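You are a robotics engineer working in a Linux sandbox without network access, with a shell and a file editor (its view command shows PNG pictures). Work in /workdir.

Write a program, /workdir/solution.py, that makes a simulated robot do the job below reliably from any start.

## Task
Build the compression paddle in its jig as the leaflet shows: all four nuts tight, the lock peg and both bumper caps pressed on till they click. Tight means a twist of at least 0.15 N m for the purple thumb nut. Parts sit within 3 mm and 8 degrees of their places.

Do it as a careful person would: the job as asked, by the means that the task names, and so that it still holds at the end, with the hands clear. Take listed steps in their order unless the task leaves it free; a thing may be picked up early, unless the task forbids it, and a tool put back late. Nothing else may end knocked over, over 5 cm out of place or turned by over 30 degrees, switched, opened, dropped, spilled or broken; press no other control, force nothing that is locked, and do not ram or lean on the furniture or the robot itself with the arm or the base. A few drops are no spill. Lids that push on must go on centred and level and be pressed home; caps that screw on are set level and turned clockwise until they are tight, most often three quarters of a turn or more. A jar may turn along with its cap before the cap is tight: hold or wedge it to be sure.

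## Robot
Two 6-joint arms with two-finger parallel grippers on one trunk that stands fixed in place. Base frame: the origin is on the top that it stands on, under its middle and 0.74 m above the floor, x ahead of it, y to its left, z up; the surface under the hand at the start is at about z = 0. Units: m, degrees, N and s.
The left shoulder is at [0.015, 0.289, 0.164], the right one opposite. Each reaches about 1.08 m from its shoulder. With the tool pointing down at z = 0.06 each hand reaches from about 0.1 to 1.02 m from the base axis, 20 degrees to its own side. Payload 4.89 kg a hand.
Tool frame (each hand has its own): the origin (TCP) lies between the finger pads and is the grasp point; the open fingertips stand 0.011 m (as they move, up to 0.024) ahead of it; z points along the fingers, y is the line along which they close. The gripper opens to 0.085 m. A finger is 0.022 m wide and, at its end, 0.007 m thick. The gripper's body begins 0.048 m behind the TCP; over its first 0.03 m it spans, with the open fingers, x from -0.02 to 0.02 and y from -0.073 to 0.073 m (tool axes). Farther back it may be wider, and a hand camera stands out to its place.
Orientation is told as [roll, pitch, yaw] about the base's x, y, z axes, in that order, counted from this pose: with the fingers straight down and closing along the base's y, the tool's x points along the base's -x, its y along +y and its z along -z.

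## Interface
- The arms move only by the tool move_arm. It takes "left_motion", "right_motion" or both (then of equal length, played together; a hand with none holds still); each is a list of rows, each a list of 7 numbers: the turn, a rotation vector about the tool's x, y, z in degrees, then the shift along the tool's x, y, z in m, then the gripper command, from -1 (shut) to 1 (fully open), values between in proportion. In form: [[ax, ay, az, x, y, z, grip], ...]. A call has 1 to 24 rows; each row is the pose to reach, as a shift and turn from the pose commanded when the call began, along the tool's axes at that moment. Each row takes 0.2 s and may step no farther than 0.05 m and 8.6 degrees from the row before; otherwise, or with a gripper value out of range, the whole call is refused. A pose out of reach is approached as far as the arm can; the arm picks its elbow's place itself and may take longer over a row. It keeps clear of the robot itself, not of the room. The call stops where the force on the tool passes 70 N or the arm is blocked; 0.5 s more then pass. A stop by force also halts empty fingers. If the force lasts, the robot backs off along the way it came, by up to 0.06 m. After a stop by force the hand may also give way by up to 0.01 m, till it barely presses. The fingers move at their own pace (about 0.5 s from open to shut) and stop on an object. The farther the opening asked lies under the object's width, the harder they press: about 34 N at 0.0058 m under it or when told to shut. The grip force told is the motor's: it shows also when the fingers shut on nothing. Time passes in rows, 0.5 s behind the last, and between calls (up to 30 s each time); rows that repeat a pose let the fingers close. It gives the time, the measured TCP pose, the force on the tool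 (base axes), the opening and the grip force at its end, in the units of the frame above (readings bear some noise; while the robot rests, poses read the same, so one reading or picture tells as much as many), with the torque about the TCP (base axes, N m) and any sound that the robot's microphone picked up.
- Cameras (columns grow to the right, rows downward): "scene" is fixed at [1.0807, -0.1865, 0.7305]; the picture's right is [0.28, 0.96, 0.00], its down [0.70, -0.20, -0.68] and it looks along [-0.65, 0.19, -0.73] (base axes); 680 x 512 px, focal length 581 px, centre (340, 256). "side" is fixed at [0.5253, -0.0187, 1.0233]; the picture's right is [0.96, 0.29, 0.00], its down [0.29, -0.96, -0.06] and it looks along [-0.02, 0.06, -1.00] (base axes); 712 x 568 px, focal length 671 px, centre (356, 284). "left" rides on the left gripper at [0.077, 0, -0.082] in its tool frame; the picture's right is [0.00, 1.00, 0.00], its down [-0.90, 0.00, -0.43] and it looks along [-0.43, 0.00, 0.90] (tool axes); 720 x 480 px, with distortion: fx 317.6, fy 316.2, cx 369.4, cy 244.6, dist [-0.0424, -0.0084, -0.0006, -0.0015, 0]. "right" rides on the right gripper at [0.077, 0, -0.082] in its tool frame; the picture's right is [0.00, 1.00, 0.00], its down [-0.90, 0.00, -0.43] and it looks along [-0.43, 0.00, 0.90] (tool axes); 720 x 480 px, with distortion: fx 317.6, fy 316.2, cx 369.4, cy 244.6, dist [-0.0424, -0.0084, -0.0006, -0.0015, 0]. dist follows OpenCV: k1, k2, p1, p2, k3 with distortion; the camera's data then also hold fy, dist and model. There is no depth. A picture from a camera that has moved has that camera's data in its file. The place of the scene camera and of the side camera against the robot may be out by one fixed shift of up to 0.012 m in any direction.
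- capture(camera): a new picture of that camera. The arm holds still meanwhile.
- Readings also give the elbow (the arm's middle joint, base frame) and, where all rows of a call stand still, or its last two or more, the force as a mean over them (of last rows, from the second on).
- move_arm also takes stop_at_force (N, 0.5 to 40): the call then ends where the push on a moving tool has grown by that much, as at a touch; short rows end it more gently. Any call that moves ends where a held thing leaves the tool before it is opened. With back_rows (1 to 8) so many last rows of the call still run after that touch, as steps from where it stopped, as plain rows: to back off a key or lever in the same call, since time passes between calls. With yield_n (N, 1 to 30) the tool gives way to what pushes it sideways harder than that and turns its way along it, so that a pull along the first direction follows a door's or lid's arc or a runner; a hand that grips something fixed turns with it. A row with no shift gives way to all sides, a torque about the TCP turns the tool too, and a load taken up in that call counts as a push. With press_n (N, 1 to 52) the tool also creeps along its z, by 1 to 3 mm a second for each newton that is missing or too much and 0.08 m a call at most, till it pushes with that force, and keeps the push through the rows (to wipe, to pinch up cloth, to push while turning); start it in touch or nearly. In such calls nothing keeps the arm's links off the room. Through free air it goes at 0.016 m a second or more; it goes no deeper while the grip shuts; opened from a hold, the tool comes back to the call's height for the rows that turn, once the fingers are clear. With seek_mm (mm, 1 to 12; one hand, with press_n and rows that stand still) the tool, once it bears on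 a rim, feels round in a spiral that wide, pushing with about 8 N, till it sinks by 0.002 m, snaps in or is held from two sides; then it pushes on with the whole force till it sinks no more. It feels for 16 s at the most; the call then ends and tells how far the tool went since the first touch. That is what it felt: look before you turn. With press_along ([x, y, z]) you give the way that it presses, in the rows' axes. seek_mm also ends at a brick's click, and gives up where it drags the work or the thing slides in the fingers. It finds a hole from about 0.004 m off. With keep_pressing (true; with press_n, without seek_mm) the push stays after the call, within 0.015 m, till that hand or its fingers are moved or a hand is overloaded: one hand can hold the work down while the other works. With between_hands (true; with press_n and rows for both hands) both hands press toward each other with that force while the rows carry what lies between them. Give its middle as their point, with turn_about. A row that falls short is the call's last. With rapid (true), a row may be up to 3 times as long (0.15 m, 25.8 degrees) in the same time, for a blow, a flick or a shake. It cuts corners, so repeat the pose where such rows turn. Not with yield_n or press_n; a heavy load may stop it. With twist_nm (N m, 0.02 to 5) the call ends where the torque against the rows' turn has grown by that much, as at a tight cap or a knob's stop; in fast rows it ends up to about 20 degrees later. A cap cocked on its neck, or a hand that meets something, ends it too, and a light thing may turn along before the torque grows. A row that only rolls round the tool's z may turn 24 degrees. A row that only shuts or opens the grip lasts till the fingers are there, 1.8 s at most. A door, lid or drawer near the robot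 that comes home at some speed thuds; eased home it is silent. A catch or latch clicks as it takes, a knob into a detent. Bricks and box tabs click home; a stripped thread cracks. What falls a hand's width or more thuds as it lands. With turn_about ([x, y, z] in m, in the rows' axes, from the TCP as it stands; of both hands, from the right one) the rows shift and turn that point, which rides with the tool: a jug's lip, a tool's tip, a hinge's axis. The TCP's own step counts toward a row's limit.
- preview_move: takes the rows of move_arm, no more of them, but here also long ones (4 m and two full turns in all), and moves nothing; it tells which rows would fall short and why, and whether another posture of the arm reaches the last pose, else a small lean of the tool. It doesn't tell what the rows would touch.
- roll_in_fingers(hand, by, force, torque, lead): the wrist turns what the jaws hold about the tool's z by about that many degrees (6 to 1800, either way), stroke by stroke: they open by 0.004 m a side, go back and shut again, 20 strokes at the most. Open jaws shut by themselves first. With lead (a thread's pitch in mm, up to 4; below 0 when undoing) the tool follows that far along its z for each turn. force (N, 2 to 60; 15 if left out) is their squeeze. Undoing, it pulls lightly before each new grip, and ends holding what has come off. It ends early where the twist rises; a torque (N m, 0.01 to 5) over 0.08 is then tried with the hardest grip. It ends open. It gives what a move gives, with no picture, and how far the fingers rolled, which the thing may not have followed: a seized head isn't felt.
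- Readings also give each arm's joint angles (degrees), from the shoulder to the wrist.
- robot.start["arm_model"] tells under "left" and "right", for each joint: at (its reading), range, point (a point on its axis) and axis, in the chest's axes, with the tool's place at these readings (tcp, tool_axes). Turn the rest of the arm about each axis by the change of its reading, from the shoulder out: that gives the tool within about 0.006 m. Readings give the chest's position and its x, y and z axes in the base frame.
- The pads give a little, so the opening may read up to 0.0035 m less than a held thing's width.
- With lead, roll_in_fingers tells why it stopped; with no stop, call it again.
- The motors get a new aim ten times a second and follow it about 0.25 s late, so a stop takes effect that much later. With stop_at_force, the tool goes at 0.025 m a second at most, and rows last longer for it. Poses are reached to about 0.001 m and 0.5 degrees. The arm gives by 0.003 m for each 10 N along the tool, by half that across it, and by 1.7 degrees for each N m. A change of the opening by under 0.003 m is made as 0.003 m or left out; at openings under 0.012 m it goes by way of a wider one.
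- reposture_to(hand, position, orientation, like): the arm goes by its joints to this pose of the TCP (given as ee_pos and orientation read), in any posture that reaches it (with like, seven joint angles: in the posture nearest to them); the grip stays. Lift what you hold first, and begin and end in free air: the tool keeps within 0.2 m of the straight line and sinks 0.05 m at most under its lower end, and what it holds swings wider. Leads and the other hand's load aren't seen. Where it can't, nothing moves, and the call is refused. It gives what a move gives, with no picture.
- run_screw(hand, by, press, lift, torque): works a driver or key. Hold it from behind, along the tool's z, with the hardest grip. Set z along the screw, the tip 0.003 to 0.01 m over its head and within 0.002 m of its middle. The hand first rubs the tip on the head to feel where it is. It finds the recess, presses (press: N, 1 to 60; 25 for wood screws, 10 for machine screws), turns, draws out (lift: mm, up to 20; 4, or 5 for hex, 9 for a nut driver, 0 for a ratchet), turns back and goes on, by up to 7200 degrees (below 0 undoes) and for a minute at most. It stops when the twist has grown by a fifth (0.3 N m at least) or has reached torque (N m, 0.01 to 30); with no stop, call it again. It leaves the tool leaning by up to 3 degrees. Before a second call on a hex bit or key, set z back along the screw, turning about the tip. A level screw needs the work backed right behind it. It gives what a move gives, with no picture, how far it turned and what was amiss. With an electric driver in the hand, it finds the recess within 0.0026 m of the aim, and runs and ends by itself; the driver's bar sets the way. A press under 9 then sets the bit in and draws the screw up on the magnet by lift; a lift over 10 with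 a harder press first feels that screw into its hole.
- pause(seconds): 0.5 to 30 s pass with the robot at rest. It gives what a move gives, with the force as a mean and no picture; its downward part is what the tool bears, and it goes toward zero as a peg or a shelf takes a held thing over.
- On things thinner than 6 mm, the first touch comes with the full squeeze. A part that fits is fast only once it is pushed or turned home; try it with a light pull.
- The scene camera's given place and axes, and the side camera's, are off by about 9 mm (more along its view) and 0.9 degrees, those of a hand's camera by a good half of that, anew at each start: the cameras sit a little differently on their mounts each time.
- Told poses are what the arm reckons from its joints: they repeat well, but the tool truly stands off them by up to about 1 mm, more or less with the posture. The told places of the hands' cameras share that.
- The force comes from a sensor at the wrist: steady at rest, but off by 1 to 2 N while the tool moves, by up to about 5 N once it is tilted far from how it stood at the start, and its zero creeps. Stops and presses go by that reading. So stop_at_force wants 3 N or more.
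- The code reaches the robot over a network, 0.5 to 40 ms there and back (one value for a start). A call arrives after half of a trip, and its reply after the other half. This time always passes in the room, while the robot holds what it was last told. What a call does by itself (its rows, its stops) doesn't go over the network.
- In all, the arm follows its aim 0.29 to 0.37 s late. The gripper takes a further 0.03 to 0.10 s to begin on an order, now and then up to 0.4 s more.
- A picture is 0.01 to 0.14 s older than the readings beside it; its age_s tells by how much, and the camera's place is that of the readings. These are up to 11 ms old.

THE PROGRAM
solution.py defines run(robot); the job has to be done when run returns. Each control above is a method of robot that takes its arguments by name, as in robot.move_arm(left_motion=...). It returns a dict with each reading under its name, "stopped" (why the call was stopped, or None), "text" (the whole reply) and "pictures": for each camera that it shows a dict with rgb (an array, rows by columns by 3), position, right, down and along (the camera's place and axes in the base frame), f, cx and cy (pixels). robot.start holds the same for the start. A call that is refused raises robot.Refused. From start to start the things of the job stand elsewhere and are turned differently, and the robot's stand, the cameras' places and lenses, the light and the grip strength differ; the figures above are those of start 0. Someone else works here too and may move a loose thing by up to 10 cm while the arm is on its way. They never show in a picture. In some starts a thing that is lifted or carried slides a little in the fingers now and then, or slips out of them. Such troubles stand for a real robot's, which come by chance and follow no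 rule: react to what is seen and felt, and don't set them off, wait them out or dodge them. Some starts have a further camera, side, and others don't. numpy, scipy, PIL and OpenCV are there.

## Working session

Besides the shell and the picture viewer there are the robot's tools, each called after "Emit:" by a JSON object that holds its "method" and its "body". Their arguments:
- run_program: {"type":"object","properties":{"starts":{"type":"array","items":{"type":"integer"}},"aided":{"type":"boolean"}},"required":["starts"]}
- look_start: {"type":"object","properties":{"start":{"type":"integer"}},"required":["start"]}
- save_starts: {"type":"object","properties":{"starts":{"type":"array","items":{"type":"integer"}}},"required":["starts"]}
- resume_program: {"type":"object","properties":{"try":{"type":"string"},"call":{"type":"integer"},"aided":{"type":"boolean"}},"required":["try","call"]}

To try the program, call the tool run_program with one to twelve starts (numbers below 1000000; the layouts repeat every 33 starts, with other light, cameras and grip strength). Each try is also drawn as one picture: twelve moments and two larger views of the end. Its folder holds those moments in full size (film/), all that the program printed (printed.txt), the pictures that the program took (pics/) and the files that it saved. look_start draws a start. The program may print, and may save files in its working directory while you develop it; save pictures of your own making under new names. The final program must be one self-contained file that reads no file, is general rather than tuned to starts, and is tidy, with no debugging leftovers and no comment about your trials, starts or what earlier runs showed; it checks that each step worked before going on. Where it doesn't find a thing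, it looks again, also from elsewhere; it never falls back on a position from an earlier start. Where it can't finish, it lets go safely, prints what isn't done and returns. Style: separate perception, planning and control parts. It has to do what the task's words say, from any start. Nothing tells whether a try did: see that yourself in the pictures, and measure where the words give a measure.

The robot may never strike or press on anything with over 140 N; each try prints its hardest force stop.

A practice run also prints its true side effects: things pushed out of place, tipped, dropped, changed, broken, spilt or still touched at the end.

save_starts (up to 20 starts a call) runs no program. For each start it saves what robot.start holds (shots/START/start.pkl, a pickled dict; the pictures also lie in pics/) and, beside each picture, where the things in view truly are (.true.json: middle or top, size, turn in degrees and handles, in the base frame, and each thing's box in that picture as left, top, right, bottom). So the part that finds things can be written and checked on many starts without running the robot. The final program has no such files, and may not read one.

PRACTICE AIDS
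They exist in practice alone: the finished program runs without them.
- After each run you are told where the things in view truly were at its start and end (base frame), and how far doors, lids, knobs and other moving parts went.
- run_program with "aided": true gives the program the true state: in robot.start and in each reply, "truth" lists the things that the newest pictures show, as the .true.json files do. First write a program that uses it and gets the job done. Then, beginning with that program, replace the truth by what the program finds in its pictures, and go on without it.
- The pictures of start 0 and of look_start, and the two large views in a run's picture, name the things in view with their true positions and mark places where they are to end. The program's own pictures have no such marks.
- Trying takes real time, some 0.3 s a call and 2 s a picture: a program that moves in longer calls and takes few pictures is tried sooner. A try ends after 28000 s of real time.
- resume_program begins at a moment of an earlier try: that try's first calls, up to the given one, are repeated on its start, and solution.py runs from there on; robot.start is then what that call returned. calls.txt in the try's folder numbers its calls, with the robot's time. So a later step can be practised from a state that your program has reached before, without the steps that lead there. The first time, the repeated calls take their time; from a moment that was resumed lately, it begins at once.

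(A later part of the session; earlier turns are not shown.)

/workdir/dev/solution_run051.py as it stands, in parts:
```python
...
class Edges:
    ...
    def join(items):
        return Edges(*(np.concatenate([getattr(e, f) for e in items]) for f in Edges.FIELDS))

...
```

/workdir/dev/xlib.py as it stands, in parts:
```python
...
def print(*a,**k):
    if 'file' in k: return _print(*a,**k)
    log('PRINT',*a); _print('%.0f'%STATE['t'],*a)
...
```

```bash
cd /workdir && for f in $(grep -l "passed its limit" runs/0*/log.txt); do echo "== $f"; grep -B4 -A2 "passed its limit" $f | cut -c1-250; done
```

```text
== runs/035_start1040/log.txt
1089.5  held w18.1 g26
1089.5  set_down at [233.7 171.5   4. ] tilt 0
1100.6    ~ left [215.1 167.1  24.4] F [1.5 3.4 0.3] M [ -8.  -6. -36.] w18.1 g25 stopped in row 5 (left hand): TOUCH
1100.6   lowered, off goal [ 0.2 -0.4  1.7] F [1.5 3.4 0.3]
1108.1    ~ left [243.2 147.8  58.7] F [ 39.7 -45.1  -2.6] M [-34. -74. 328.] w81.9 g0 stops so far: 1, the hardest at 196 N stopped in row 4 (left hand): the force on the tool passed its limit at 196 N (the readings are from after the stop); the com
1108.1 PRINT lock peg: the arm did not get there
1108.7    ~ left [262.3 154.5  72.9] F [ 23.4 -23.8  -7.9] M [ -28. -108.  187.] w82.7 g0 stops so far: 2, the hardest at 196 N stopped in row 1 (left hand): the force on the tool passed its limit at 85 N (the readings are from after the stop); the c
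1108.7 PRINT lock peg: there is no clear way
1110.8    ~ left [264.6 155.6  62.2] F [ 1.4  3.7 -1.3] M [  6. -16. -42.] w84.8 g0 the left wrist leant on something, up to 176 N hardest press of base, trunk or arm so far: 170 N stops so far: 3, the hardest at 196 N stopped in row 3 (left hand): t
1110.8 PRINT lock peg: there is no clear way
1112.9    ~ left [264.4 155.  110.4] F [ 1.2  3.9 -1.5] M [ 10. -19. -43.] w84.8 g0 the left wrist leant on something, up to 39 N hardest press of base, trunk or arm so far: 170 N stops so far: 3, the hardest at 196 N
== runs/040_start1040/log.txt
left joints allow a turn about the tool's z of: [90.0, -90.0]
chest position: [-0.0, -0.0001, 0.1638]
chest axes: [[1.0, 0.0, 0.0], [0.0, 1.0, 0.0], [0.0, 0.0, 1.0]]
stops so far: 1, the hardest at 196 N
stopped in row 4 (left hand): the force on the tool passed its limit at 196 N (the readings are from after the stop); the commanded pose is now the measured one
== runs/044_start1040/log.txt
1108.0    ~ left [223.9 151.4 122. ] F [  93.6  -60.5 -106.1] M [-453. -939.  115.] w68.0 g0 the left wrist leant on something, up to 212 N stops so far: 1, the hardest at 494 N stopped in row 4 (left hand): the force on the tool passed its limit at 
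1108.0 PRINT 0 30 False 3.5 [223.9 151.4 122. ] [73.6, 27.3, 0.0, 151.0, 192.5, 168.0, -85.5]
== runs/045_start1040/log.txt
1107.2 PRINT 0.03 [10, 20, 30, 40, 50, 60, 70, 80, 80, 80] True 2.7 [214.9 167.4 164.6] [74.8, -5.6, 0.0, 152.6, 154.3, 153.8, -98.1] [74.8, -5.6, 0.0, 152.6, 154.3, 153.8, -98.1]
1114.2    ~ left [258.5 129.3  69.3] F [2.1 3.7 2. ] M [ 16.  -7. -53.] w83.6 g0 the left wrist leant on something, up to 425 N hardest press of base, trunk or arm so far: 416 N stops so far: 1, the hardest at 199 N stopped in row 4 (left hand): the 
1114.2 PRINT 0.085 [10, 20, 30, 40, 50, 60, 70, 80, 80, 80] False 2.8 [258.5 129.3  69.3] [73.1, 46.4, 0.0, 145.0, 208.1, 172.0, -57.2] [73.1, 46.2, 0.0, 145.1, 208.1, 171.9, -57.4]
== runs/046_start1040/log.txt
1105.6 PRINT 0.05 0 True 1.1 [214.9 167.1  84.5] [74.8, 18.1, 0.0, 156.1, 181.3, 153.8, -98.0] [ 1.1  3.4 -1.2] 49.6
1106.8 PRINT 0.07 0 True 1.2 [215.3 167.   83.3] [74.9, 18.9, 0.0, 156.0, 182.2, 154.1, -97.7] [ 3.1  0.8 -7.8] 70.3
1108.8    ~ left [310.1 141.9  62. ] F [ 28.  -35.2 220.6] M [ 866. 1348.  180.] w72.5 g0 the left wrist leant on something, up to 422 N hardest press of base, trunk or arm so far: 291 N stops so far: 1, the hardest at 385 N stopped in row 1 (left ha
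1108.8 PRINT 0.085 0 False 2.0 [310.1 141.9  62. ] [64.4, 38.2, 0.0, 141.6, 172.1, 172.5, -61.4] [ 28.  -35.2 220.6] 72.5
```

```bash
cd /workdir && cat > solution.py <<'EOF'
def run(robot):
    print(" | ".join(l for l in robot.start["text"].split("\n") if not l.startswith(("right", "chest", "left_elbow"))))
EOF
```

```text
(no output)
```

Emit:
{"method": "resume_program", "body": {"try": "051_start4033", "call": 258}}

```text
start 4033: the program ran to its end; ended at 1118 s after 0 calls; force stops 0; side effects: none; picture: runs/054_start4033/film.png
truly, at the start (base frame, m): black paddle jig middle [0.389, -0.021, 0.018], turned 135.0 degrees; grey carrier block middle [0.503, -0.26, 0.027], turned 135.0 degrees; clear spot cup middle [0.128, 0.131, 0.027], turned 156.0 degrees; silver side arm middle [0.544, -0.199, 0.014], turned -135.0 degrees; red coding pin middle [0.477, 0.073, 0.012], turned -72.0 degrees; silver side arm middle [0.585, -0.158, 0.014], turned -135.0 degrees; yellow coding pin middle [0.595, -0.088, 0.016], turned -6.0 degrees; purple thumb nut middle [0.273, 0.12, 0.011], turned 131.0 degrees; purple thumb nut middle [0.246, 0.279, 0.011], turned -12.0 degrees; purple thumb nut middle [0.324, 0.165, 0.011], turned 131.0 degrees; purple thumb nut middle [0.301, 0.24, 0.011], turned -70.0 degrees; teal bumper cap middle [0.709, -0.315, 0.007], turned -142.0 degrees; teal bumper cap middle [0.459, 0.147, 0.007], turned -66.0 degrees; steel lock peg middle [0.351, 0.249, 0.009], turned 122.0 degrees; paddle arm tray middle [0.573, -0.191, 0.006], turned 135.0 degrees; paddle leaflet middle [0.22, -0.236, 0.133], turned 134.0 degrees
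truly, at the end (base frame, m): black paddle jig middle [0.389, -0.022, 0.018], turned 135.0 degrees; grey carrier block middle [0.349, -0.062, 0.033], turned 135.0 degrees; clear spot cup middle [0.42, 0.007, 0.033], turned -45.0 degrees; silver side arm middle [0.438, -0.059, 0.048], turned 134.0 degrees; red coding pin middle [0.37, -0.083, 0.039], turned -162.0 degrees; silver side arm middle [0.352, 0.025, 0.048], turned 135.0 degrees; yellow coding pin middle [0.328, -0.041, 0.039], turned -37.0 degrees; purple thumb nut middle [0.392, -0.105, 0.057], turned 102.0 degrees; purple thumb nut middle [0.378, 0.05, 0.057], turned 94.0 degrees; purple thumb nut middle [0.307, -0.02, 0.057], turned 83.0 degrees; purple thumb nut middle [0.463, -0.035, 0.057], turned -25.0 degrees; teal bumper cap middle [0.709, -0.315, 0.007], turned -142.0 degrees; teal bumper cap middle [0.459, 0.147, 0.007], turned -66.0 degrees; steel lock peg middle [0.293, 0.171, 0.019], turned 10.0 degrees; paddle cup tray middle [0.211, 0.153, 0.006], turned 131.0 degrees; paddle leaflet middle [0.22, -0.236, 0.133], turned 134.0 degrees
clock: 1118.3 | left_ee_pos: [0.3109, 0.1775, 0.0841] | left_orientation: [0.1, 64.0, 22.1] | left_force: [-1.9, -0.9, 0.1] | left_moment: [0.03, -0.16, 0.02] | left_grip_width: 0.0301 | left_grip_force: 0.1 | left_joint angles: [3.4, 19.9, 0.0, 116.8, 75.1, 67.3, 11.8] | left joints allow a turn about the tool's z of: [180.0, -160.0]
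```

Emit:
{"method": "resume_program", "body": {"try": "051_start4033", "call": 279}}

```text
start 4033: the program ran to its end; ended at 1156 s after 0 calls; force stops 0; side effects: sp peg is still touched; picture: runs/055_start4033/film.png
truly, at the start (base frame, m): black paddle jig middle [0.389, -0.021, 0.018], turned 135.0 degrees; grey carrier block middle [0.503, -0.26, 0.027], turned 135.0 degrees; clear spot cup middle [0.128, 0.131, 0.027], turned 156.0 degrees; silver side arm middle [0.544, -0.199, 0.014], turned -135.0 degrees; red coding pin middle [0.477, 0.073, 0.012], turned -72.0 degrees; silver side arm middle [0.585, -0.158, 0.014], turned -135.0 degrees; yellow coding pin middle [0.595, -0.088, 0.016], turned -6.0 degrees; purple thumb nut middle [0.273, 0.12, 0.011], turned 131.0 degrees; purple thumb nut middle [0.246, 0.279, 0.011], turned -12.0 degrees; purple thumb nut middle [0.324, 0.165, 0.011], turned 131.0 degrees; purple thumb nut middle [0.301, 0.24, 0.011], turned -70.0 degrees; teal bumper cap middle [0.709, -0.315, 0.007], turned -142.0 degrees; teal bumper cap middle [0.459, 0.147, 0.007], turned -66.0 degrees; steel lock peg middle [0.351, 0.249, 0.009], turned 122.0 degrees; paddle arm tray middle [0.573, -0.191, 0.006], turned 135.0 degrees; paddle leaflet middle [0.22, -0.236, 0.133], turned 134.0 degrees
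truly, at the end (base frame, m): black paddle jig middle [0.389, -0.022, 0.018], turned 135.0 degrees; grey carrier block middle [0.349, -0.062, 0.033], turned 135.0 degrees; clear spot cup middle [0.421, 0.007, 0.033], turned -45.0 degrees; silver side arm middle [0.438, -0.059, 0.048], turned 134.0 degrees; red coding pin middle [0.37, -0.084, 0.039], turned -162.0 degrees; silver side arm middle [0.352, 0.025, 0.048], turned 135.0 degrees; yellow coding pin middle [0.328, -0.041, 0.039], turned -37.0 degrees; purple thumb nut middle [0.392, -0.105, 0.057], turned 102.0 degrees; purple thumb nut middle [0.378, 0.05, 0.057], turned 94.0 degrees; purple thumb nut middle [0.307, -0.02, 0.057], turned 83.0 degrees; purple thumb nut middle [0.463, -0.036, 0.057], turned -25.0 degrees; teal bumper cap middle [0.709, -0.315, 0.007], turned -142.0 degrees; teal bumper cap middle [0.459, 0.147, 0.007], turned -66.0 degrees; steel lock peg middle [0.35, -0.063, 0.057], turned -5.0 degrees; paddle leaflet middle [0.22, -0.236, 0.133], turned 134.0 degrees; paddle arm tray middle [0.573, -0.191, 0.006], turned 135.0 degrees
clock: 1156.2 | left_ee_pos: [0.3503, -0.0633, 0.0955] | left_orientation: [0.0, -0.1, 0.3] | left_force: [-2.3, 1.1, 24.7] | left_mean force: [-1.88, 1.44, 23.63] | left_moment: [0.07, 0.04, 0.05] | left_grip_width: 0.0 | left_grip_force: 24.8 | left_joint angles: [45.3, 17.9, 0.0, 108.2, 126.2, 90.1, 45.6] | left joints allow a turn about the tool's z of: [220.0, -130.0]
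```

Emit:
{"method": "resume_program", "body": {"try": "051_start4033", "call": 280}}

```text
start 4033: the program ran to its end; ended at 1157 s after 0 calls; force stops 1, the hardest at 70 N; side effects: none; picture: runs/056_start4033/film.png
truly, at the start (base frame, m): black paddle jig middle [0.389, -0.021, 0.018], turned 135.0 degrees; grey carrier block middle [0.503, -0.26, 0.027], turned 135.0 degrees; clear spot cup middle [0.128, 0.131, 0.027], turned 156.0 degrees; silver side arm middle [0.544, -0.199, 0.014], turned -135.0 degrees; red coding pin middle [0.477, 0.073, 0.012], turned -72.0 degrees; silver side arm middle [0.585, -0.158, 0.014], turned -135.0 degrees; yellow coding pin middle [0.595, -0.088, 0.016], turned -6.0 degrees; purple thumb nut middle [0.273, 0.12, 0.011], turned 131.0 degrees; purple thumb nut middle [0.246, 0.279, 0.011], turned -12.0 degrees; purple thumb nut middle [0.324, 0.165, 0.011], turned 131.0 degrees; purple thumb nut middle [0.301, 0.24, 0.011], turned -70.0 degrees; teal bumper cap middle [0.709, -0.315, 0.007], turned -142.0 degrees; teal bumper cap middle [0.459, 0.147, 0.007], turned -66.0 degrees; steel lock peg middle [0.351, 0.249, 0.009], turned 122.0 degrees; paddle arm tray middle [0.573, -0.191, 0.006], turned 135.0 degrees; paddle leaflet middle [0.22, -0.236, 0.133], turned 134.0 degrees
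truly, at the end (base frame, m): black paddle jig middle [0.389, -0.022, 0.018], turned 135.0 degrees; grey carrier block middle [0.349, -0.062, 0.033], turned 135.0 degrees; clear spot cup middle [0.421, 0.007, 0.033], turned -45.0 degrees; silver side arm middle [0.438, -0.059, 0.048], turned 134.0 degrees; red coding pin middle [0.37, -0.084, 0.039], turned -162.0 degrees; silver side arm middle [0.352, 0.025, 0.048], turned 135.0 degrees; yellow coding pin middle [0.328, -0.041, 0.039], turned -37.0 degrees; purple thumb nut middle [0.392, -0.105, 0.057], turned 102.0 degrees; purple thumb nut middle [0.378, 0.05, 0.057], turned 94.0 degrees; purple thumb nut middle [0.307, -0.02, 0.057], turned 83.0 degrees; purple thumb nut middle [0.463, -0.036, 0.057], turned -25.0 degrees; teal bumper cap middle [0.709, -0.315, 0.007], turned -142.0 degrees; teal bumper cap middle [0.459, 0.147, 0.007], turned -66.0 degrees; steel lock peg middle [0.35, -0.063, 0.053], turned -5.0 degrees; paddle leaflet middle [0.22, -0.236, 0.133], turned 134.0 degrees; paddle cup tray middle [0.211, 0.153, 0.006], turned 131.0 degrees
clock: 1157.3 | left_ee_pos: [0.3501, -0.0625, 0.0921] | left_orientation: [0.2, 0.1, 0.3] | left_force: [-1.6, 0.4, 1.8] | left_mean force: [-2.44, 2.22, 26.52] | left_moment: [-0.09, -0.09, 0.04] | left_grip_width: 0.0 | left_grip_force: 28.1 | left_joint angles: [45.3, 18.2, 0.0, 108.3, 126.3, 90.1, 45.5] | left joints allow a turn about the tool's z of: [220.0, -130.0] | heard: snap | stops so far: 1, the hardest at 70 N | stopped in row 4 (left hand): the force on the tool passed its limit at 70 N (the readings are from after the stop); the commanded pose is now the measured one
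```

```bash
cd /workdir && cp dev/solution_run051.py solution.py && cat src/*.py | cmp - solution.py && cmp solution.py runs/051_start4033/solution.py && echo "final restored"
```

```text
final restored
```

Emit:
{"method": "run_program", "body": {"starts": [5016,5017,5019,5021,5025,5027,5029,5033,5036,5038,5042,5045]}}

```text
start 5016: the program ran to its end; ended at 1428 s after 415 calls; force stops 0; side effects: none; picture: runs/057_start5016/film.png
truly, at the start (base frame, m): black paddle jig middle [0.387, -0.049, 0.018], turned 56.0 degrees; grey carrier block middle [0.503, -0.26, 0.027], turned 135.0 degrees; clear spot cup middle [0.143, 0.09, 0.027], turned 136.0 degrees; silver side arm middle [0.544, -0.199, 0.014], turned -135.0 degrees; red coding pin middle [0.624, -0.004, 0.006], turned 132.0 degrees; silver side arm middle [0.585, -0.158, 0.014], turned -135.0 degrees; yellow coding pin middle [0.68, -0.129, 0.016], turned 143.0 degrees; purple thumb nut middle [0.265, 0.121, 0.011], turned 136.0 degrees; purple thumb nut middle [0.184, 0.264, 0.011], turned -35.0 degrees; purple thumb nut middle [0.312, 0.17, 0.011], turned 136.0 degrees; purple thumb nut middle [0.22, 0.29, 0.011], turned -110.0 degrees; teal bumper cap middle [0.741, -0.227, 0.007], turned -81.0 degrees; teal bumper cap middle [0.679, -0.084, 0.007], turned 128.0 degrees; steel lock peg middle [0.211, 0.221, 0.013], turned -10.0 degrees; paddle arm tray middle [0.573, -0.191, 0.006], turned 135.0 degrees
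truly, at the end (base frame, m): black paddle jig middle [0.386, -0.048, 0.018], turned 56.0 degrees; grey carrier block middle [0.339, -0.016, 0.033], turned 56.0 degrees; clear spot cup middle [0.421, -0.073, 0.033], turned -124.0 degrees; silver side arm middle [0.358, -0.102, 0.048], turned 56.0 degrees; red coding pin middle [0.322, -0.041, 0.039], turned 125.0 degrees; silver side arm middle [0.426, -0.002, 0.048], turned 56.0 degrees; yellow coding pin middle [0.356, 0.008, 0.039], turned 49.0 degrees; purple thumb nut middle [0.305, -0.066, 0.057], turned 56.0 degrees; purple thumb nut middle [0.387, -0.122, 0.057], turned -38.0 degrees; purple thumb nut middle [0.373, 0.033, 0.057], turned 54.0 degrees; purple thumb nut middle [0.455, -0.023, 0.057], turned -119.0 degrees; teal bumper cap middle [0.482, -0.041, 0.057], turned -54.0 degrees; teal bumper cap middle [0.414, -0.141, 0.057], turned 77.0 degrees; steel lock peg middle [0.339, -0.017, 0.053], turned 88.0 degrees; paddle leaflet middle [0.197, -0.215, 0.133], turned 134.0 degrees; paddle arm tray middle [0.573, -0.191, 0.006], turned 135.0 degrees
The paddle is built.

start 5017: the program ran to its end; ended at 1269 s after 348 calls; force stops 0; side effects: none; picture: runs/057_start5017/film.png
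truly, at the start (base frame, m): black paddle jig middle [0.333, -0.073, 0.018], turned -148.0 degrees; grey carrier block middle [0.469, -0.288, 0.027], turned 131.0 degrees; clear spot cup middle [0.11, 0.061, 0.027], turned 134.0 degrees; silver side arm middle [0.514, -0.23, 0.014], turned -139.0 degrees; red coding pin middle [0.596, -0.144, 0.016], turned 50.0 degrees; silver side arm middle [0.558, -0.192, 0.014], turned -139.0 degrees; yellow coding pin middle [0.425, 0.057, 0.012], turned 37.0 degrees; purple thumb nut middle [0.232, 0.089, 0.011], turned 134.0 degrees; purple thumb nut middle [0.17, 0.158, 0.011], turned 158.0 degrees; purple thumb nut middle [0.281, 0.136, 0.011], turned 134.0 degrees; purple thumb nut middle [0.247, 0.209, 0.011], turned -104.0 degrees; teal bumper cap middle [0.709, -0.28, 0.007], turned -131.0 degrees; teal bumper cap middle [0.631, -0.128, 0.011], turned -162.0 degrees; steel lock peg middle [0.06, 0.135, 0.013], turned -26.0 degrees; paddle leaflet middle [0.163, -0.247, 0.133], turned 135.0 degrees
truly, at the end (base frame, m): black paddle jig middle [0.333, -0.072, 0.018], turned -148.0 degrees; grey carrier block middle [0.364, -0.121, 0.033], turned -148.0 degrees; clear spot cup middle [0.311, -0.036, 0.033], turned -148.0 degrees; silver side arm middle [0.381, -0.034, 0.048], turned -147.0 degrees; red coding pin middle [0.389, -0.105, 0.039], turned -38.0 degrees; silver side arm middle [0.278, -0.098, 0.048], turned -148.0 degrees; yellow coding pin middle [0.339, -0.136, 0.039], turned -7.0 degrees; purple thumb nut middle [0.415, -0.089, 0.057], turned 170.0 degrees; purple thumb nut middle [0.362, -0.005, 0.057], turned 168.0 degrees; purple thumb nut middle [0.313, -0.152, 0.057], turned 61.0 degrees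; purple thumb nut middle [0.26, -0.068, 0.057], turned 178.0 degrees; teal bumper cap middle [0.242, -0.041, 0.057], turned -144.0 degrees; teal bumper cap middle [0.344, 0.023, 0.057], turned -114.0 degrees; steel lock peg middle [0.365, -0.121, 0.054], turned 21.0 degrees; paddle leaflet middle [0.163, -0.247, 0.133], turned 135.0 degrees; paddle cup tray middle [0.168, 0.119, 0.006], turned 134.0 degrees
The paddle is built.

start 5019: the program ran to its end; ended at 1284 s after 355 calls; force stops 0; side effects: none; picture: runs/057_start5019/film.png
truly, at the start (base frame, m): black paddle jig middle [0.398, 0.021, 0.018], turned 130.0 degrees; grey carrier block middle [0.468, -0.295, 0.027], turned 135.0 degrees; clear spot cup middle [0.126, 0.069, 0.027], turned 135.0 degrees; silver side arm middle [0.508, -0.234, 0.014], turned -135.0 degrees; red coding pin middle [0.566, -0.169, 0.016], turned 127.0 degrees; silver side arm middle [0.549, -0.193, 0.014], turned -135.0 degrees; yellow coding pin middle [0.617, -0.209, 0.016], turned 10.0 degrees; purple thumb nut middle [0.248, 0.098, 0.011], turned 135.0 degrees; purple thumb nut middle [0.221, 0.137, 0.011], turned -118.0 degrees; purple thumb nut middle [0.296, 0.146, 0.011], turned 135.0 degrees; purple thumb nut middle [0.15, 0.185, 0.011], turned 76.0 degrees; teal bumper cap middle [0.702, -0.297, 0.007], turned 102.0 degrees; teal bumper cap middle [0.653, -0.162, 0.011], turned -41.0 degrees; steel lock peg middle [0.201, 0.245, 0.013], turned -57.0 degrees; paddle leaflet middle [0.161, -0.241, 0.133], turned 133.0 degrees; paddle arm tray middle [0.537, -0.226, 0.006], turned 135.0 degrees
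truly, at the end (base frame, m): black paddle jig middle [0.398, 0.022, 0.018], turned 130.0 degrees; grey carrier block middle [0.355, -0.015, 0.033], turned 130.0 degrees; clear spot cup middle [0.432, 0.047, 0.033], turned 130.0 degrees; silver side arm middle [0.365, 0.071, 0.048], turned 130.0 degrees; red coding pin middle [0.374, -0.038, 0.039], turned -163.0 degrees; silver side arm middle [0.443, -0.019, 0.048], turned 129.0 degrees; yellow coding pin middle [0.335, 0.008, 0.039], turned 65.0 degrees; purple thumb nut middle [0.316, 0.03, 0.057], turned 112.0 degrees; purple thumb nut middle [0.47, 0.001, 0.057], turned -155.0 degrees; purple thumb nut middle [0.393, -0.061, 0.057], turned 112.0 degrees; purple thumb nut middle [0.393, 0.093, 0.057], turned 100.0 degrees; teal bumper cap middle [0.418, 0.115, 0.057], turned 142.0 degrees; teal bumper cap middle [0.496, 0.023, 0.057], turned -32.0 degrees; steel lock peg middle [0.355, -0.015, 0.053], turned 55.0 degrees; paddle cup tray middle [0.184, 0.127, 0.006], turned 135.0 degrees; paddle leaflet middle [0.161, -0.241, 0.133], turned 133.0 degrees
The paddle is built.

start 5021: the program ran to its end; ended at 1217 s after 339 calls; force stops 0; side effects: none; picture: runs/057_start5021/film.png
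truly, at the start (base frame, m): black paddle jig middle [0.354, -0.057, 0.018], turned 135.0 degrees; grey carrier block middle [0.455, -0.3, 0.027], turned 132.0 degrees; clear spot cup middle [0.116, 0.053, 0.027], turned 137.0 degrees; silver side arm middle [0.498, -0.241, 0.014], turned -138.0 degrees; red coding pin middle [0.397, 0.091, 0.012], turned -91.0 degrees; silver side arm middle [0.541, -0.202, 0.014], turned -138.0 degrees; yellow coding pin middle [0.611, -0.188, 0.016], turned 37.0 degrees; purple thumb nut middle [0.237, 0.086, 0.011], turned 137.0 degrees; purple thumb nut middle [0.133, 0.129, 0.011], turned -41.0 degrees; purple thumb nut middle [0.284, 0.136, 0.011], turned 137.0 degrees; purple thumb nut middle [0.21, 0.243, 0.011], turned -13.0 degrees; teal bumper cap middle [0.697, -0.171, 0.007], turned -114.0 degrees; teal bumper cap middle [0.511, -0.012, 0.007], turned 59.0 degrees; steel lock peg middle [0.156, 0.232, 0.013], turned 60.0 degrees; paddle leaflet middle [0.175, -0.261, 0.133], turned 134.0 degrees; paddle arm tray middle [0.527, -0.235, 0.006], turned 132.0 degrees
truly, at the end (base frame, m): black paddle jig middle [0.353, -0.057, 0.018], turned 135.0 degrees; grey carrier block middle [0.313, -0.098, 0.033], turned 135.0 degrees; clear spot cup middle [0.384, -0.027, 0.033], turned 135.0 degrees; silver side arm middle [0.402, -0.095, 0.048], turned 135.0 degrees; red coding pin middle [0.335, -0.119, 0.039], turned -46.0 degrees; silver side arm middle [0.318, -0.009, 0.048], turned 135.0 degrees; yellow coding pin middle [0.292, -0.076, 0.039], turned 6.0 degrees; purple thumb nut middle [0.356, -0.14, 0.057], turned -129.0 degrees; purple thumb nut middle [0.426, -0.07, 0.057], turned -56.0 degrees; purple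 thumb nut middle [0.271, -0.055, 0.057], turned -150.0 degrees; purple thumb nut middle [0.341, 0.015, 0.057], turned 49.0 degrees; teal bumper cap middle [0.366, 0.038, 0.057], turned -99.0 degrees; teal bumper cap middle [0.45, -0.047, 0.057], turned 55.0 degrees; steel lock peg middle [0.314, -0.098, 0.053], turned -26.0 degrees; paddle leaflet middle [0.175, -0.261, 0.133], turned 134.0 degrees; paddle cup tray middle [0.172, 0.113, 0.006], turned 137.0 degrees
The paddle is built.

start 5025: the program ran to its end; ended at 1378 s after 390 calls; force stops 1, the hardest at 70 N; side effects: none; picture: runs/057_start5025/film.png
truly, at the start (base frame, m): black paddle jig middle [0.354, -0.056, 0.018], turned 135.0 degrees; grey carrier block middle [0.497, -0.314, 0.027], turned 132.0 degrees; clear spot cup middle [0.118, 0.054, 0.027], turned 135.0 degrees; silver side arm middle [0.541, -0.255, 0.014], turned -138.0 degrees; red coding pin middle [0.482, 0.027, 0.012], turned 23.0 degrees; silver side arm middle [0.584, -0.216, 0.014], turned -138.0 degrees; yellow coding pin middle [0.444, 0.037, 0.012], turned -69.0 degrees; purple thumb nut middle [0.24, 0.082, 0.011], turned 135.0 degrees; purple thumb nut middle [0.129, 0.182, 0.011], turned 49.0 degrees; purple thumb nut middle [0.289, 0.13, 0.011], turned 135.0 degrees; purple thumb nut middle [0.218, 0.209, 0.011], turned -158.0 degrees; teal bumper cap middle [0.706, -0.209, 0.011], turned -173.0 degrees; teal bumper cap middle [0.583, -0.129, 0.011], turned -163.0 degrees; steel lock peg middle [0.277, 0.262, 0.009], turned 119.0 degrees; paddle leaflet middle [0.172, -0.255, 0.133], turned 135.0 degrees; paddle arm tray middle [0.57, -0.248, 0.006], turned 132.0 degrees
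truly, at the end (base frame, m): black paddle jig middle [0.354, -0.057, 0.018], turned 135.0 degrees; grey carrier block middle [0.313, -0.096, 0.033], turned 135.0 degrees; clear spot cup middle [0.383, -0.026, 0.033], turned 135.0 degrees; silver side arm middle [0.4, -0.094, 0.048], turned 135.0 degrees; red coding pin middle [0.334, -0.117, 0.039], turned -53.0 degrees; silver side arm middle [0.317, -0.009, 0.048], turned 134.0 degrees; yellow coding pin middle [0.292, -0.075, 0.039], turned -129.0 degrees; purple thumb nut middle [0.355, -0.139, 0.057], turned 103.0 degrees; purple thumb nut middle [0.341, 0.016, 0.057], turned 45.0 degrees; purple thumb nut middle [0.271, -0.054, 0.057], turned 103.0 degrees; purple thumb nut middle [0.426, -0.069, 0.057], turned -177.0 degrees; teal bumper cap middle [0.366, 0.039, 0.058], turned -174.0 degrees; teal bumper cap middle [0.448, -0.046, 0.057], turned 168.0 degrees; steel lock peg middle [0.314, -0.097, 0.054], turned 41.0 degrees; paddle leaflet middle [0.172, -0.255, 0.133], turned 135.0 degrees; paddle cup tray middle [0.176, 0.111, 0.006], turned 135.0 degrees
block: the part left the fingers
lock peg: the part left the fingers
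The paddle is built.

start 5027: the program ran to its end; ended at 1284 s after 351 calls; force stops 0; side effects: none; picture: runs/057_start5027/film.png
truly, at the start (base frame, m): black paddle jig middle [0.358, -0.019, 0.018], turned -134.0 degrees; grey carrier block middle [0.477, -0.271, 0.027], turned 135.0 degrees; clear spot cup middle [0.137, 0.175, 0.027], turned 120.0 degrees; silver side arm middle [0.517, -0.209, 0.014], turned -135.0 degrees; red coding pin middle [0.411, 0.114, 0.012], turned 141.0 degrees; silver side arm middle [0.557, -0.168, 0.014], turned -135.0 degrees; yellow coding pin middle [0.508, 0.079, 0.012], turned 40.0 degrees; purple thumb nut middle [0.284, 0.14, 0.011], turned 133.0 degrees; purple thumb nut middle [0.195, 0.277, 0.011], turned 52.0 degrees; purple thumb nut middle [0.333, 0.186, 0.011], turned 133.0 degrees; purple thumb nut middle [0.299, 0.228, 0.011], turned -42.0 degrees; teal bumper cap middle [0.748, -0.225, 0.007], turned 145.0 degrees; teal bumper cap middle [0.445, 0.137, 0.007], turned -122.0 degrees; steel lock peg middle [0.262, 0.28, 0.013], turned -165.0 degrees; paddle arm tray middle [0.546, -0.201, 0.006], turned 135.0 degrees; paddle cup tray middle [0.22, 0.171, 0.006], turned 133.0 degrees
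truly, at the end (base frame, m): black paddle jig middle [0.358, -0.019, 0.018], turned -134.0 degrees; grey carrier block middle [0.4, -0.059, 0.033], turned -134.0 degrees; clear spot cup middle [0.328, 0.01, 0.033], turned 46.0 degrees; silver side arm middle [0.394, 0.029, 0.048], turned -133.0 degrees; red coding pin middle [0.42, -0.038, 0.039], turned 98.0 degrees; silver side arm middle [0.311, -0.058, 0.048], turned -134.0 degrees; yellow coding pin middle [0.379, -0.081, 0.039], turned 71.0 degrees; purple thumb nut middle [0.441, -0.016, 0.057], turned 177.0 degrees; purple thumb nut middle [0.286, -0.033, 0.057], turned 27.0 degrees; purple thumb nut middle [0.358, -0.103, 0.057], turned 75.0 degrees; purple thumb nut middle [0.369, 0.053, 0.057], turned 7.0 degrees; teal bumper cap middle [0.262, -0.012, 0.057], turned 135.0 degrees; teal bumper cap middle [0.345, 0.076, 0.057], turned -135.0 degrees; steel lock peg middle [0.4, -0.059, 0.053], turned -6.0 degrees; paddle leaflet middle [0.204, -0.228, 0.133], turned 134.0 degrees; paddle cup tray middle [0.22, 0.171, 0.006], turned 133.0 degrees
The paddle is built.

start 5029: the program ran to its end; ended at 1328 s after 380 calls; force stops 0; side effects: none; picture: runs/057_start5029/film.png
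truly, at the start (base frame, m): black paddle jig middle [0.354, -0.057, 0.018], turned 135.0 degrees; grey carrier block middle [0.468, -0.296, 0.027], turned 135.0 degrees; clear spot cup middle [0.127, 0.066, 0.027], turned 130.0 degrees; silver side arm middle [0.508, -0.234, 0.014], turned -135.0 degrees; red coding pin middle [0.48, 0.037, 0.012], turned -146.0 degrees; silver side arm middle [0.549, -0.193, 0.014], turned -135.0 degrees; yellow coding pin middle [0.594, -0.175, 0.016], turned -81.0 degrees; purple thumb nut middle [0.251, 0.084, 0.011], turned 130.0 degrees; purple thumb nut middle [0.226, 0.255, 0.011], turned 27.0 degrees; purple thumb nut middle [0.303, 0.128, 0.011], turned 130.0 degrees; purple thumb nut middle [0.147, 0.156, 0.011], turned -4.0 degrees; teal bumper cap middle [0.742, -0.266, 0.007], turned -148.0 degrees; teal bumper cap middle [0.518, -0.009, 0.007], turned 15.0 degrees; steel lock peg middle [0.063, 0.126, 0.013], turned -70.0 degrees; paddle leaflet middle [0.159, -0.246, 0.133], turned 133.0 degrees; paddle arm tray middle [0.537, -0.226, 0.006], turned 135.0 degrees
truly, at the end (base frame, m): black paddle jig middle [0.354, -0.057, 0.018], turned 135.0 degrees; grey carrier block middle [0.313, -0.096, 0.033], turned 135.0 degrees; clear spot cup middle [0.384, -0.027, 0.033], turned 135.0 degrees; silver side arm middle [0.401, -0.093, 0.048], turned 135.0 degrees; red coding pin middle [0.334, -0.118, 0.039], turned -101.0 degrees; silver side arm middle [0.317, -0.008, 0.048], turned 134.0 degrees; yellow coding pin middle [0.291, -0.075, 0.039], turned -170.0 degrees; purple thumb nut middle [0.356, -0.139, 0.057], turned 99.0 degrees; purple thumb nut middle [0.342, 0.016, 0.057], turned -81.0 degrees;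 purple thumb nut middle [0.27, -0.054, 0.057], turned 97.0 degrees; purple thumb nut middle [0.427, -0.069, 0.057], turned 60.0 degrees; teal bumper cap middle [0.449, -0.045, 0.057], turned -88.0 degrees; teal bumper cap middle [0.366, 0.039, 0.057], turned 14.0 degrees; steel lock peg middle [0.313, -0.097, 0.053], turned -4.0 degrees; paddle leaflet middle [0.159, -0.246, 0.133], turned 133.0 degrees; paddle cup tray middle [0.189, 0.119, 0.006], turned 130.0 degrees
lock peg: the fingers missed the part
The paddle is built.

start 5033: the program ran to its end; ended at 1229 s after 350 calls; force stops 0; side effects: none; picture: runs/057_start5033/film.png
truly, at the start (base frame, m): black paddle jig middle [0.354, -0.056, 0.018], turned 135.0 degrees; grey carrier block middle [0.457, -0.295, 0.027], turned 135.0 degrees; clear spot cup middle [0.086, 0.097, 0.027], turned 134.0 degrees; silver side arm middle [0.497, -0.233, 0.014], turned -135.0 degrees; red coding pin middle [0.474, 0.067, 0.012], turned 136.0 degrees; silver side arm middle [0.538, -0.192, 0.014], turned -135.0 degrees; yellow coding pin middle [0.6, -0.212, 0.016], turned 36.0 degrees; purple thumb nut middle [0.249, 0.09, 0.011], turned 137.0 degrees; purple thumb nut middle [0.143, 0.146, 0.011], turned -6.0 degrees; purple thumb nut middle [0.295, 0.14, 0.011], turned 137.0 degrees; purple thumb nut middle [0.228, 0.212, 0.011], turned 75.0 degrees; teal bumper cap middle [0.655, -0.367, 0.007], turned 142.0 degrees; teal bumper cap middle [0.618, -0.15, 0.011], turned 122.0 degrees; steel lock peg middle [0.187, 0.257, 0.013], turned 37.0 degrees; paddle leaflet middle [0.195, -0.268, 0.133], turned 129.0 degrees; paddle arm tray middle [0.526, -0.225, 0.006], turned 135.0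 degrees
truly, at the end (base frame, m): black paddle jig middle [0.353, -0.056, 0.018], turned 135.0 degrees; grey carrier block middle [0.313, -0.095, 0.033], turned 135.0 degrees; clear spot cup middle [0.384, -0.025, 0.033], turned 135.0 degrees; silver side arm middle [0.402, -0.092, 0.048], turned 135.0 degrees; red coding pin middle [0.334, -0.117, 0.039], turned 61.0 degrees; silver side arm middle [0.316, -0.008, 0.048], turned 134.0 degrees; yellow coding pin middle [0.291, -0.074, 0.039], turned -40.0 degrees; purple thumb nut middle [0.355, -0.138, 0.057], turned 113.0 degrees; purple thumb nut middle [0.426, -0.068, 0.057], turned -39.0 degrees; purple thumb nut middle [0.27, -0.053, 0.057], turned 94.0 degrees; purple thumb nut middle [0.342, 0.018, 0.057], turned 95.0 degrees; teal bumper cap middle [0.365, 0.04, 0.057], turned -175.0 degrees; teal bumper cap middle [0.45, -0.044, 0.057], turned 121.0 degrees; steel lock peg middle [0.313, -0.095, 0.053], turned -2.0 degrees; paddle leaflet middle [0.195, -0.268, 0.133], turned 129.0 degrees; paddle cup tray middle [0.183, 0.116, 0.006], turned 137.0 degrees
The paddle is built.

start 5036: the program ran to its end; ended at 1298 s after 366 calls; force stops 0; side effects: none; picture: runs/057_start5036/film.png
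truly, at the start (base frame, m): black paddle jig middle [0.354, -0.056, 0.018], turned 135.0 degrees; grey carrier block middle [0.462, -0.3, 0.027], turned 132.0 degrees; clear spot cup middle [0.094, 0.082, 0.027], turned 132.0 degrees; silver side arm middle [0.506, -0.241, 0.014], turned -138.0 degrees; red coding pin middle [0.608, -0.063, 0.012], turned -117.0 degrees; silver side arm middle [0.549, -0.202, 0.014], turned -138.0 degrees; yellow coding pin middle [0.637, -0.18, 0.016], turned 38.0 degrees; purple thumb nut middle [0.24, 0.091, 0.011], turned 132.0 degrees; purple thumb nut middle [0.279, 0.246, 0.007], turned -126.0 degrees; purple thumb nut middle [0.29, 0.136, 0.011], turned 132.0 degrees; purple thumb nut middle [0.118, 0.173, 0.011], turned -161.0 degrees; teal bumper cap middle [0.608, -0.3, 0.011], turned -124.0 degrees; teal bumper cap middle [0.464, 0.035, 0.007], turned 5.0 degrees; steel lock peg middle [0.151, 0.216, 0.013], turned 57.0 degrees; paddle leaflet middle [0.177, -0.26, 0.133], turned 134.0 degrees; paddle arm tray middle [0.535, -0.235, 0.006], turned 132.0 degrees
truly, at the end (base frame, m): black paddle jig middle [0.354, -0.056, 0.018], turned 135.0 degrees; grey carrier block middle [0.314, -0.097, 0.033], turned 135.0 degrees; clear spot cup middle [0.384, -0.026, 0.033], turned 135.0 degrees; silver side arm middle [0.401, -0.094, 0.048], turned 135.0 degrees; red coding pin middle [0.335, -0.119, 0.039], turned 168.0 degrees; silver side arm middle [0.317, -0.008, 0.048], turned 135.0 degrees; yellow coding pin middle [0.293, -0.076, 0.039], turned -66.0 degrees; purple thumb nut middle [0.356, -0.139, 0.057], turned 101.0 degrees; purple thumb nut middle [0.426, -0.069, 0.057], turned -141.0 degrees; purple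 thumb nut middle [0.271, -0.055, 0.057], turned 106.0 degrees; purple thumb nut middle [0.341, 0.016, 0.057], turned 75.0 degrees; teal bumper cap middle [0.365, 0.04, 0.057], turned -64.0 degrees; teal bumper cap middle [0.449, -0.045, 0.057], turned -26.0 degrees; steel lock peg middle [0.314, -0.097, 0.053], turned 2.0 degrees; paddle leaflet middle [0.177, -0.26, 0.133], turned 134.0 degrees; paddle cup tray middle [0.177, 0.124, 0.006], turned 132.0 degrees
left nut on the cup: the fingers missed the part
The paddle is built.

start 5038: the program ran to its end; ended at 1318 s after 382 calls; force stops 0; side effects: none; picture: runs/057_start5038/film.png
truly, at the start (base frame, m): black paddle jig middle [0.354, -0.056, 0.018], turned 135.0 degrees; grey carrier block middle [0.468, -0.295, 0.027], turned 135.0 degrees; clear spot cup middle [0.094, 0.071, 0.027], turned -49.0 degrees; silver side arm middle [0.508, -0.234, 0.014], turned -135.0 degrees; red coding pin middle [0.471, 0.02, 0.012], turned 19.0 degrees; silver side arm middle [0.549, -0.193, 0.014], turned -135.0 degrees; yellow coding pin middle [0.658, -0.163, 0.016], turned -179.0 degrees; purple thumb nut middle [0.254, 0.095, 0.011], turned 140.0 degrees; purple thumb nut middle [0.141, 0.14, 0.011], turned 22.0 degrees; purple thumb nut middle [0.298, 0.147, 0.011], turned 140.0 degrees; purple thumb nut middle [0.215, 0.244, 0.011], turned -41.0 degrees; teal bumper cap middle [0.669, -0.352, 0.007], turned -58.0 degrees; teal bumper cap middle [0.647, -0.125, 0.007], turned -140.0 degrees; steel lock peg middle [0.264, 0.169, 0.013], turned 143.0 degrees; paddle leaflet middle [0.221, -0.266, 0.133], turned 132.0 degrees; paddle arm tray middle [0.537, -0.226, 0.006],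 turned 135.0 degrees
truly, at the end (base frame, m): black paddle jig middle [0.354, -0.056, 0.018], turned 135.0 degrees; grey carrier block middle [0.313, -0.097, 0.033], turned 135.0 degrees; clear spot cup middle [0.384, -0.026, 0.033], turned -45.0 degrees; silver side arm middle [0.402, -0.093, 0.048], turned 135.0 degrees; red coding pin middle [0.335, -0.118, 0.039], turned 109.0 degrees; silver side arm middle [0.316, -0.009, 0.048], turned 134.0 degrees; yellow coding pin middle [0.292, -0.075, 0.039], turned 106.0 degrees; purple thumb nut middle [0.356, -0.139, 0.057], turned -130.0 degrees; purple thumb nut middle [0.427, -0.068, 0.057], turned 63.0 degrees; purple thumb nut middle [0.271, -0.055, 0.057], turned 88.0 degrees; purple thumb nut middle [0.341, 0.016, 0.057], turned 52.0 degrees; teal bumper cap middle [0.365, 0.039, 0.057], turned 1.0 degrees; teal bumper cap middle [0.45, -0.045, 0.057], turned -141.0 degrees; steel lock peg middle [0.314, -0.097, 0.054], turned 19.0 degrees; paddle leaflet middle [0.221, -0.266, 0.133], turned 132.0 degrees; paddle cup tray middle [0.188, 0.119, 0.006], turned 140.0 degrees
The paddle is built.

start 5042: the program ran to its end; ended at 1359 s after 379 calls; force stops 0; side effects: none; picture: runs/057_start5042/film.png
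truly, at the start (base frame, m): black paddle jig middle [0.389, -0.021, 0.018], turned 135.0 degrees; grey carrier block middle [0.503, -0.255, 0.027], turned 136.0 degrees; clear spot cup middle [0.149, 0.096, 0.027], turned 130.0 degrees; silver side arm middle [0.542, -0.192, 0.014], turned -134.0 degrees; red coding pin middle [0.491, 0.088, 0.012], turned 125.0 degrees; silver side arm middle [0.582, -0.15, 0.014], turned -134.0 degrees; yellow coding pin middle [0.533, 0.018, 0.012], turned 141.0 degrees; purple thumb nut middle [0.274, 0.113, 0.011], turned 130.0 degrees; purple thumb nut middle [0.162, 0.223, 0.011], turned -131.0 degrees; purple thumb nut middle [0.326, 0.156, 0.011], turned 130.0 degrees; purple thumb nut middle [0.279, 0.325, 0.007], turned 130.0 degrees; teal bumper cap middle [0.687, -0.204, 0.011], turned 21.0 degrees; teal bumper cap middle [0.673, -0.074, 0.007], turned -147.0 degrees; steel lock peg middle [0.237, 0.277, 0.013], turned -34.0 degrees; paddle arm tray middle [0.571, -0.184, 0.006], turned 136.0 degrees; paddle leaflet middle [0.19, -0.211, 0.133], turned 135.0 degrees
truly, at the end (base frame, m): black paddle jig middle [0.389, -0.021, 0.018], turned 135.0 degrees; grey carrier block middle [0.348, -0.061, 0.033], turned 135.0 degrees; clear spot cup middle [0.419, 0.009, 0.033], turned -45.0 degrees; silver side arm middle [0.436, -0.058, 0.048], turned 134.0 degrees; red coding pin middle [0.369, -0.082, 0.039], turned 35.0 degrees; silver side arm middle [0.352, 0.026, 0.048], turned 135.0 degrees; yellow coding pin middle [0.327, -0.04, 0.039], turned 96.0 degrees; purple thumb nut middle [0.391, -0.103, 0.057], turned 98.0 degrees; purple thumb nut middle [0.462, -0.033, 0.057], turned -146.0 degrees; purple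 thumb nut middle [0.305, -0.019, 0.057], turned 96.0 degrees; purple thumb nut middle [0.376, 0.051, 0.057], turned -163.0 degrees; teal bumper cap middle [0.4, 0.074, 0.057], turned 80.0 degrees; teal bumper cap middle [0.485, -0.01, 0.057], turned -148.0 degrees; steel lock peg middle [0.348, -0.061, 0.053], turned 55.0 degrees; paddle leaflet middle [0.19, -0.211, 0.133], turned 135.0 degrees; paddle arm tray middle [0.571, -0.184, 0.006], turned 136.0 degrees
The paddle is built.

start 5045: the program ran to its end; ended at 1295 s after 376 calls; force stops 0; side effects: none; picture: runs/057_start5045/film.png
truly, at the start (base frame, m): black paddle jig middle [0.322, -0.065, 0.018], turned -46.0 degrees; grey carrier block middle [0.46, -0.311, 0.027], turned 133.0 degrees; clear spot cup middle [0.148, 0.051, 0.027], turned -52.0 degrees; silver side arm middle [0.502, -0.251, 0.014], turned -137.0 degrees; red coding pin middle [0.587, -0.058, 0.012], turned 49.0 degrees; silver side arm middle [0.544, -0.211, 0.014], turned -137.0 degrees; yellow coding pin middle [0.431, 0.042, 0.012], turned 82.0 degrees; purple thumb nut middle [0.239, 0.089, 0.011], turned 131.0 degrees; purple thumb nut middle [0.195, 0.138, 0.011], turned 131.0 degrees; purple thumb nut middle [0.29, 0.133, 0.011], turned 131.0 degrees; purple thumb nut middle [0.127, 0.19, 0.011], turned -30.0 degrees; teal bumper cap middle [0.746, -0.268, 0.007], turned -69.0 degrees; teal bumper cap middle [0.541, -0.01, 0.007], turned -21.0 degrees; steel lock peg middle [0.285, 0.188, 0.013], turned -105.0 degrees; paddle arm tray middle [0.531, -0.244, 0.006], turned 133.0 degrees; paddle leaflet middle [0.179, -0.268, 0.133], turned 131.0 degrees
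truly, at the end (base frame, m): black paddle jig middle [0.322, -0.064, 0.018], turned -46.0 degrees; grey carrier block middle [0.363, -0.024, 0.033], turned 134.0 degrees; clear spot cup middle [0.292, -0.094, 0.033], turned -46.0 degrees; silver side arm middle [0.358, -0.113, 0.048], turned -45.0 degrees; red coding pin middle [0.342, -0.002, 0.039], turned -42.0 degrees; silver side arm middle [0.275, -0.027, 0.048], turned -45.0 degrees; yellow coding pin middle [0.384, -0.045, 0.039], turned 36.0 degrees; purple thumb nut middle [0.321, 0.02, 0.057], turned 7.0 degrees; purple thumb nut middle [0.25, -0.051, 0.057], turned -174.0 degrees; purple thumb nut middle [0.404, -0.067, 0.057], turned 116.0 degrees; purple thumb nut middle [0.334, -0.137, 0.057], turned -46.0 degrees; teal bumper cap middle [0.31, -0.161, 0.057], turned -52.0 degrees; teal bumper cap middle [0.228, -0.075, 0.057], turned -95.0 degrees; steel lock peg middle [0.363, -0.024, 0.053], turned 51.0 degrees; paddle leaflet middle [0.179, -0.268, 0.133], turned 131.0 degrees; paddle cup tray middle [0.176, 0.122, 0.006], turned 131.0 degrees
left arm: the fingers missed the part
The paddle is built.
```

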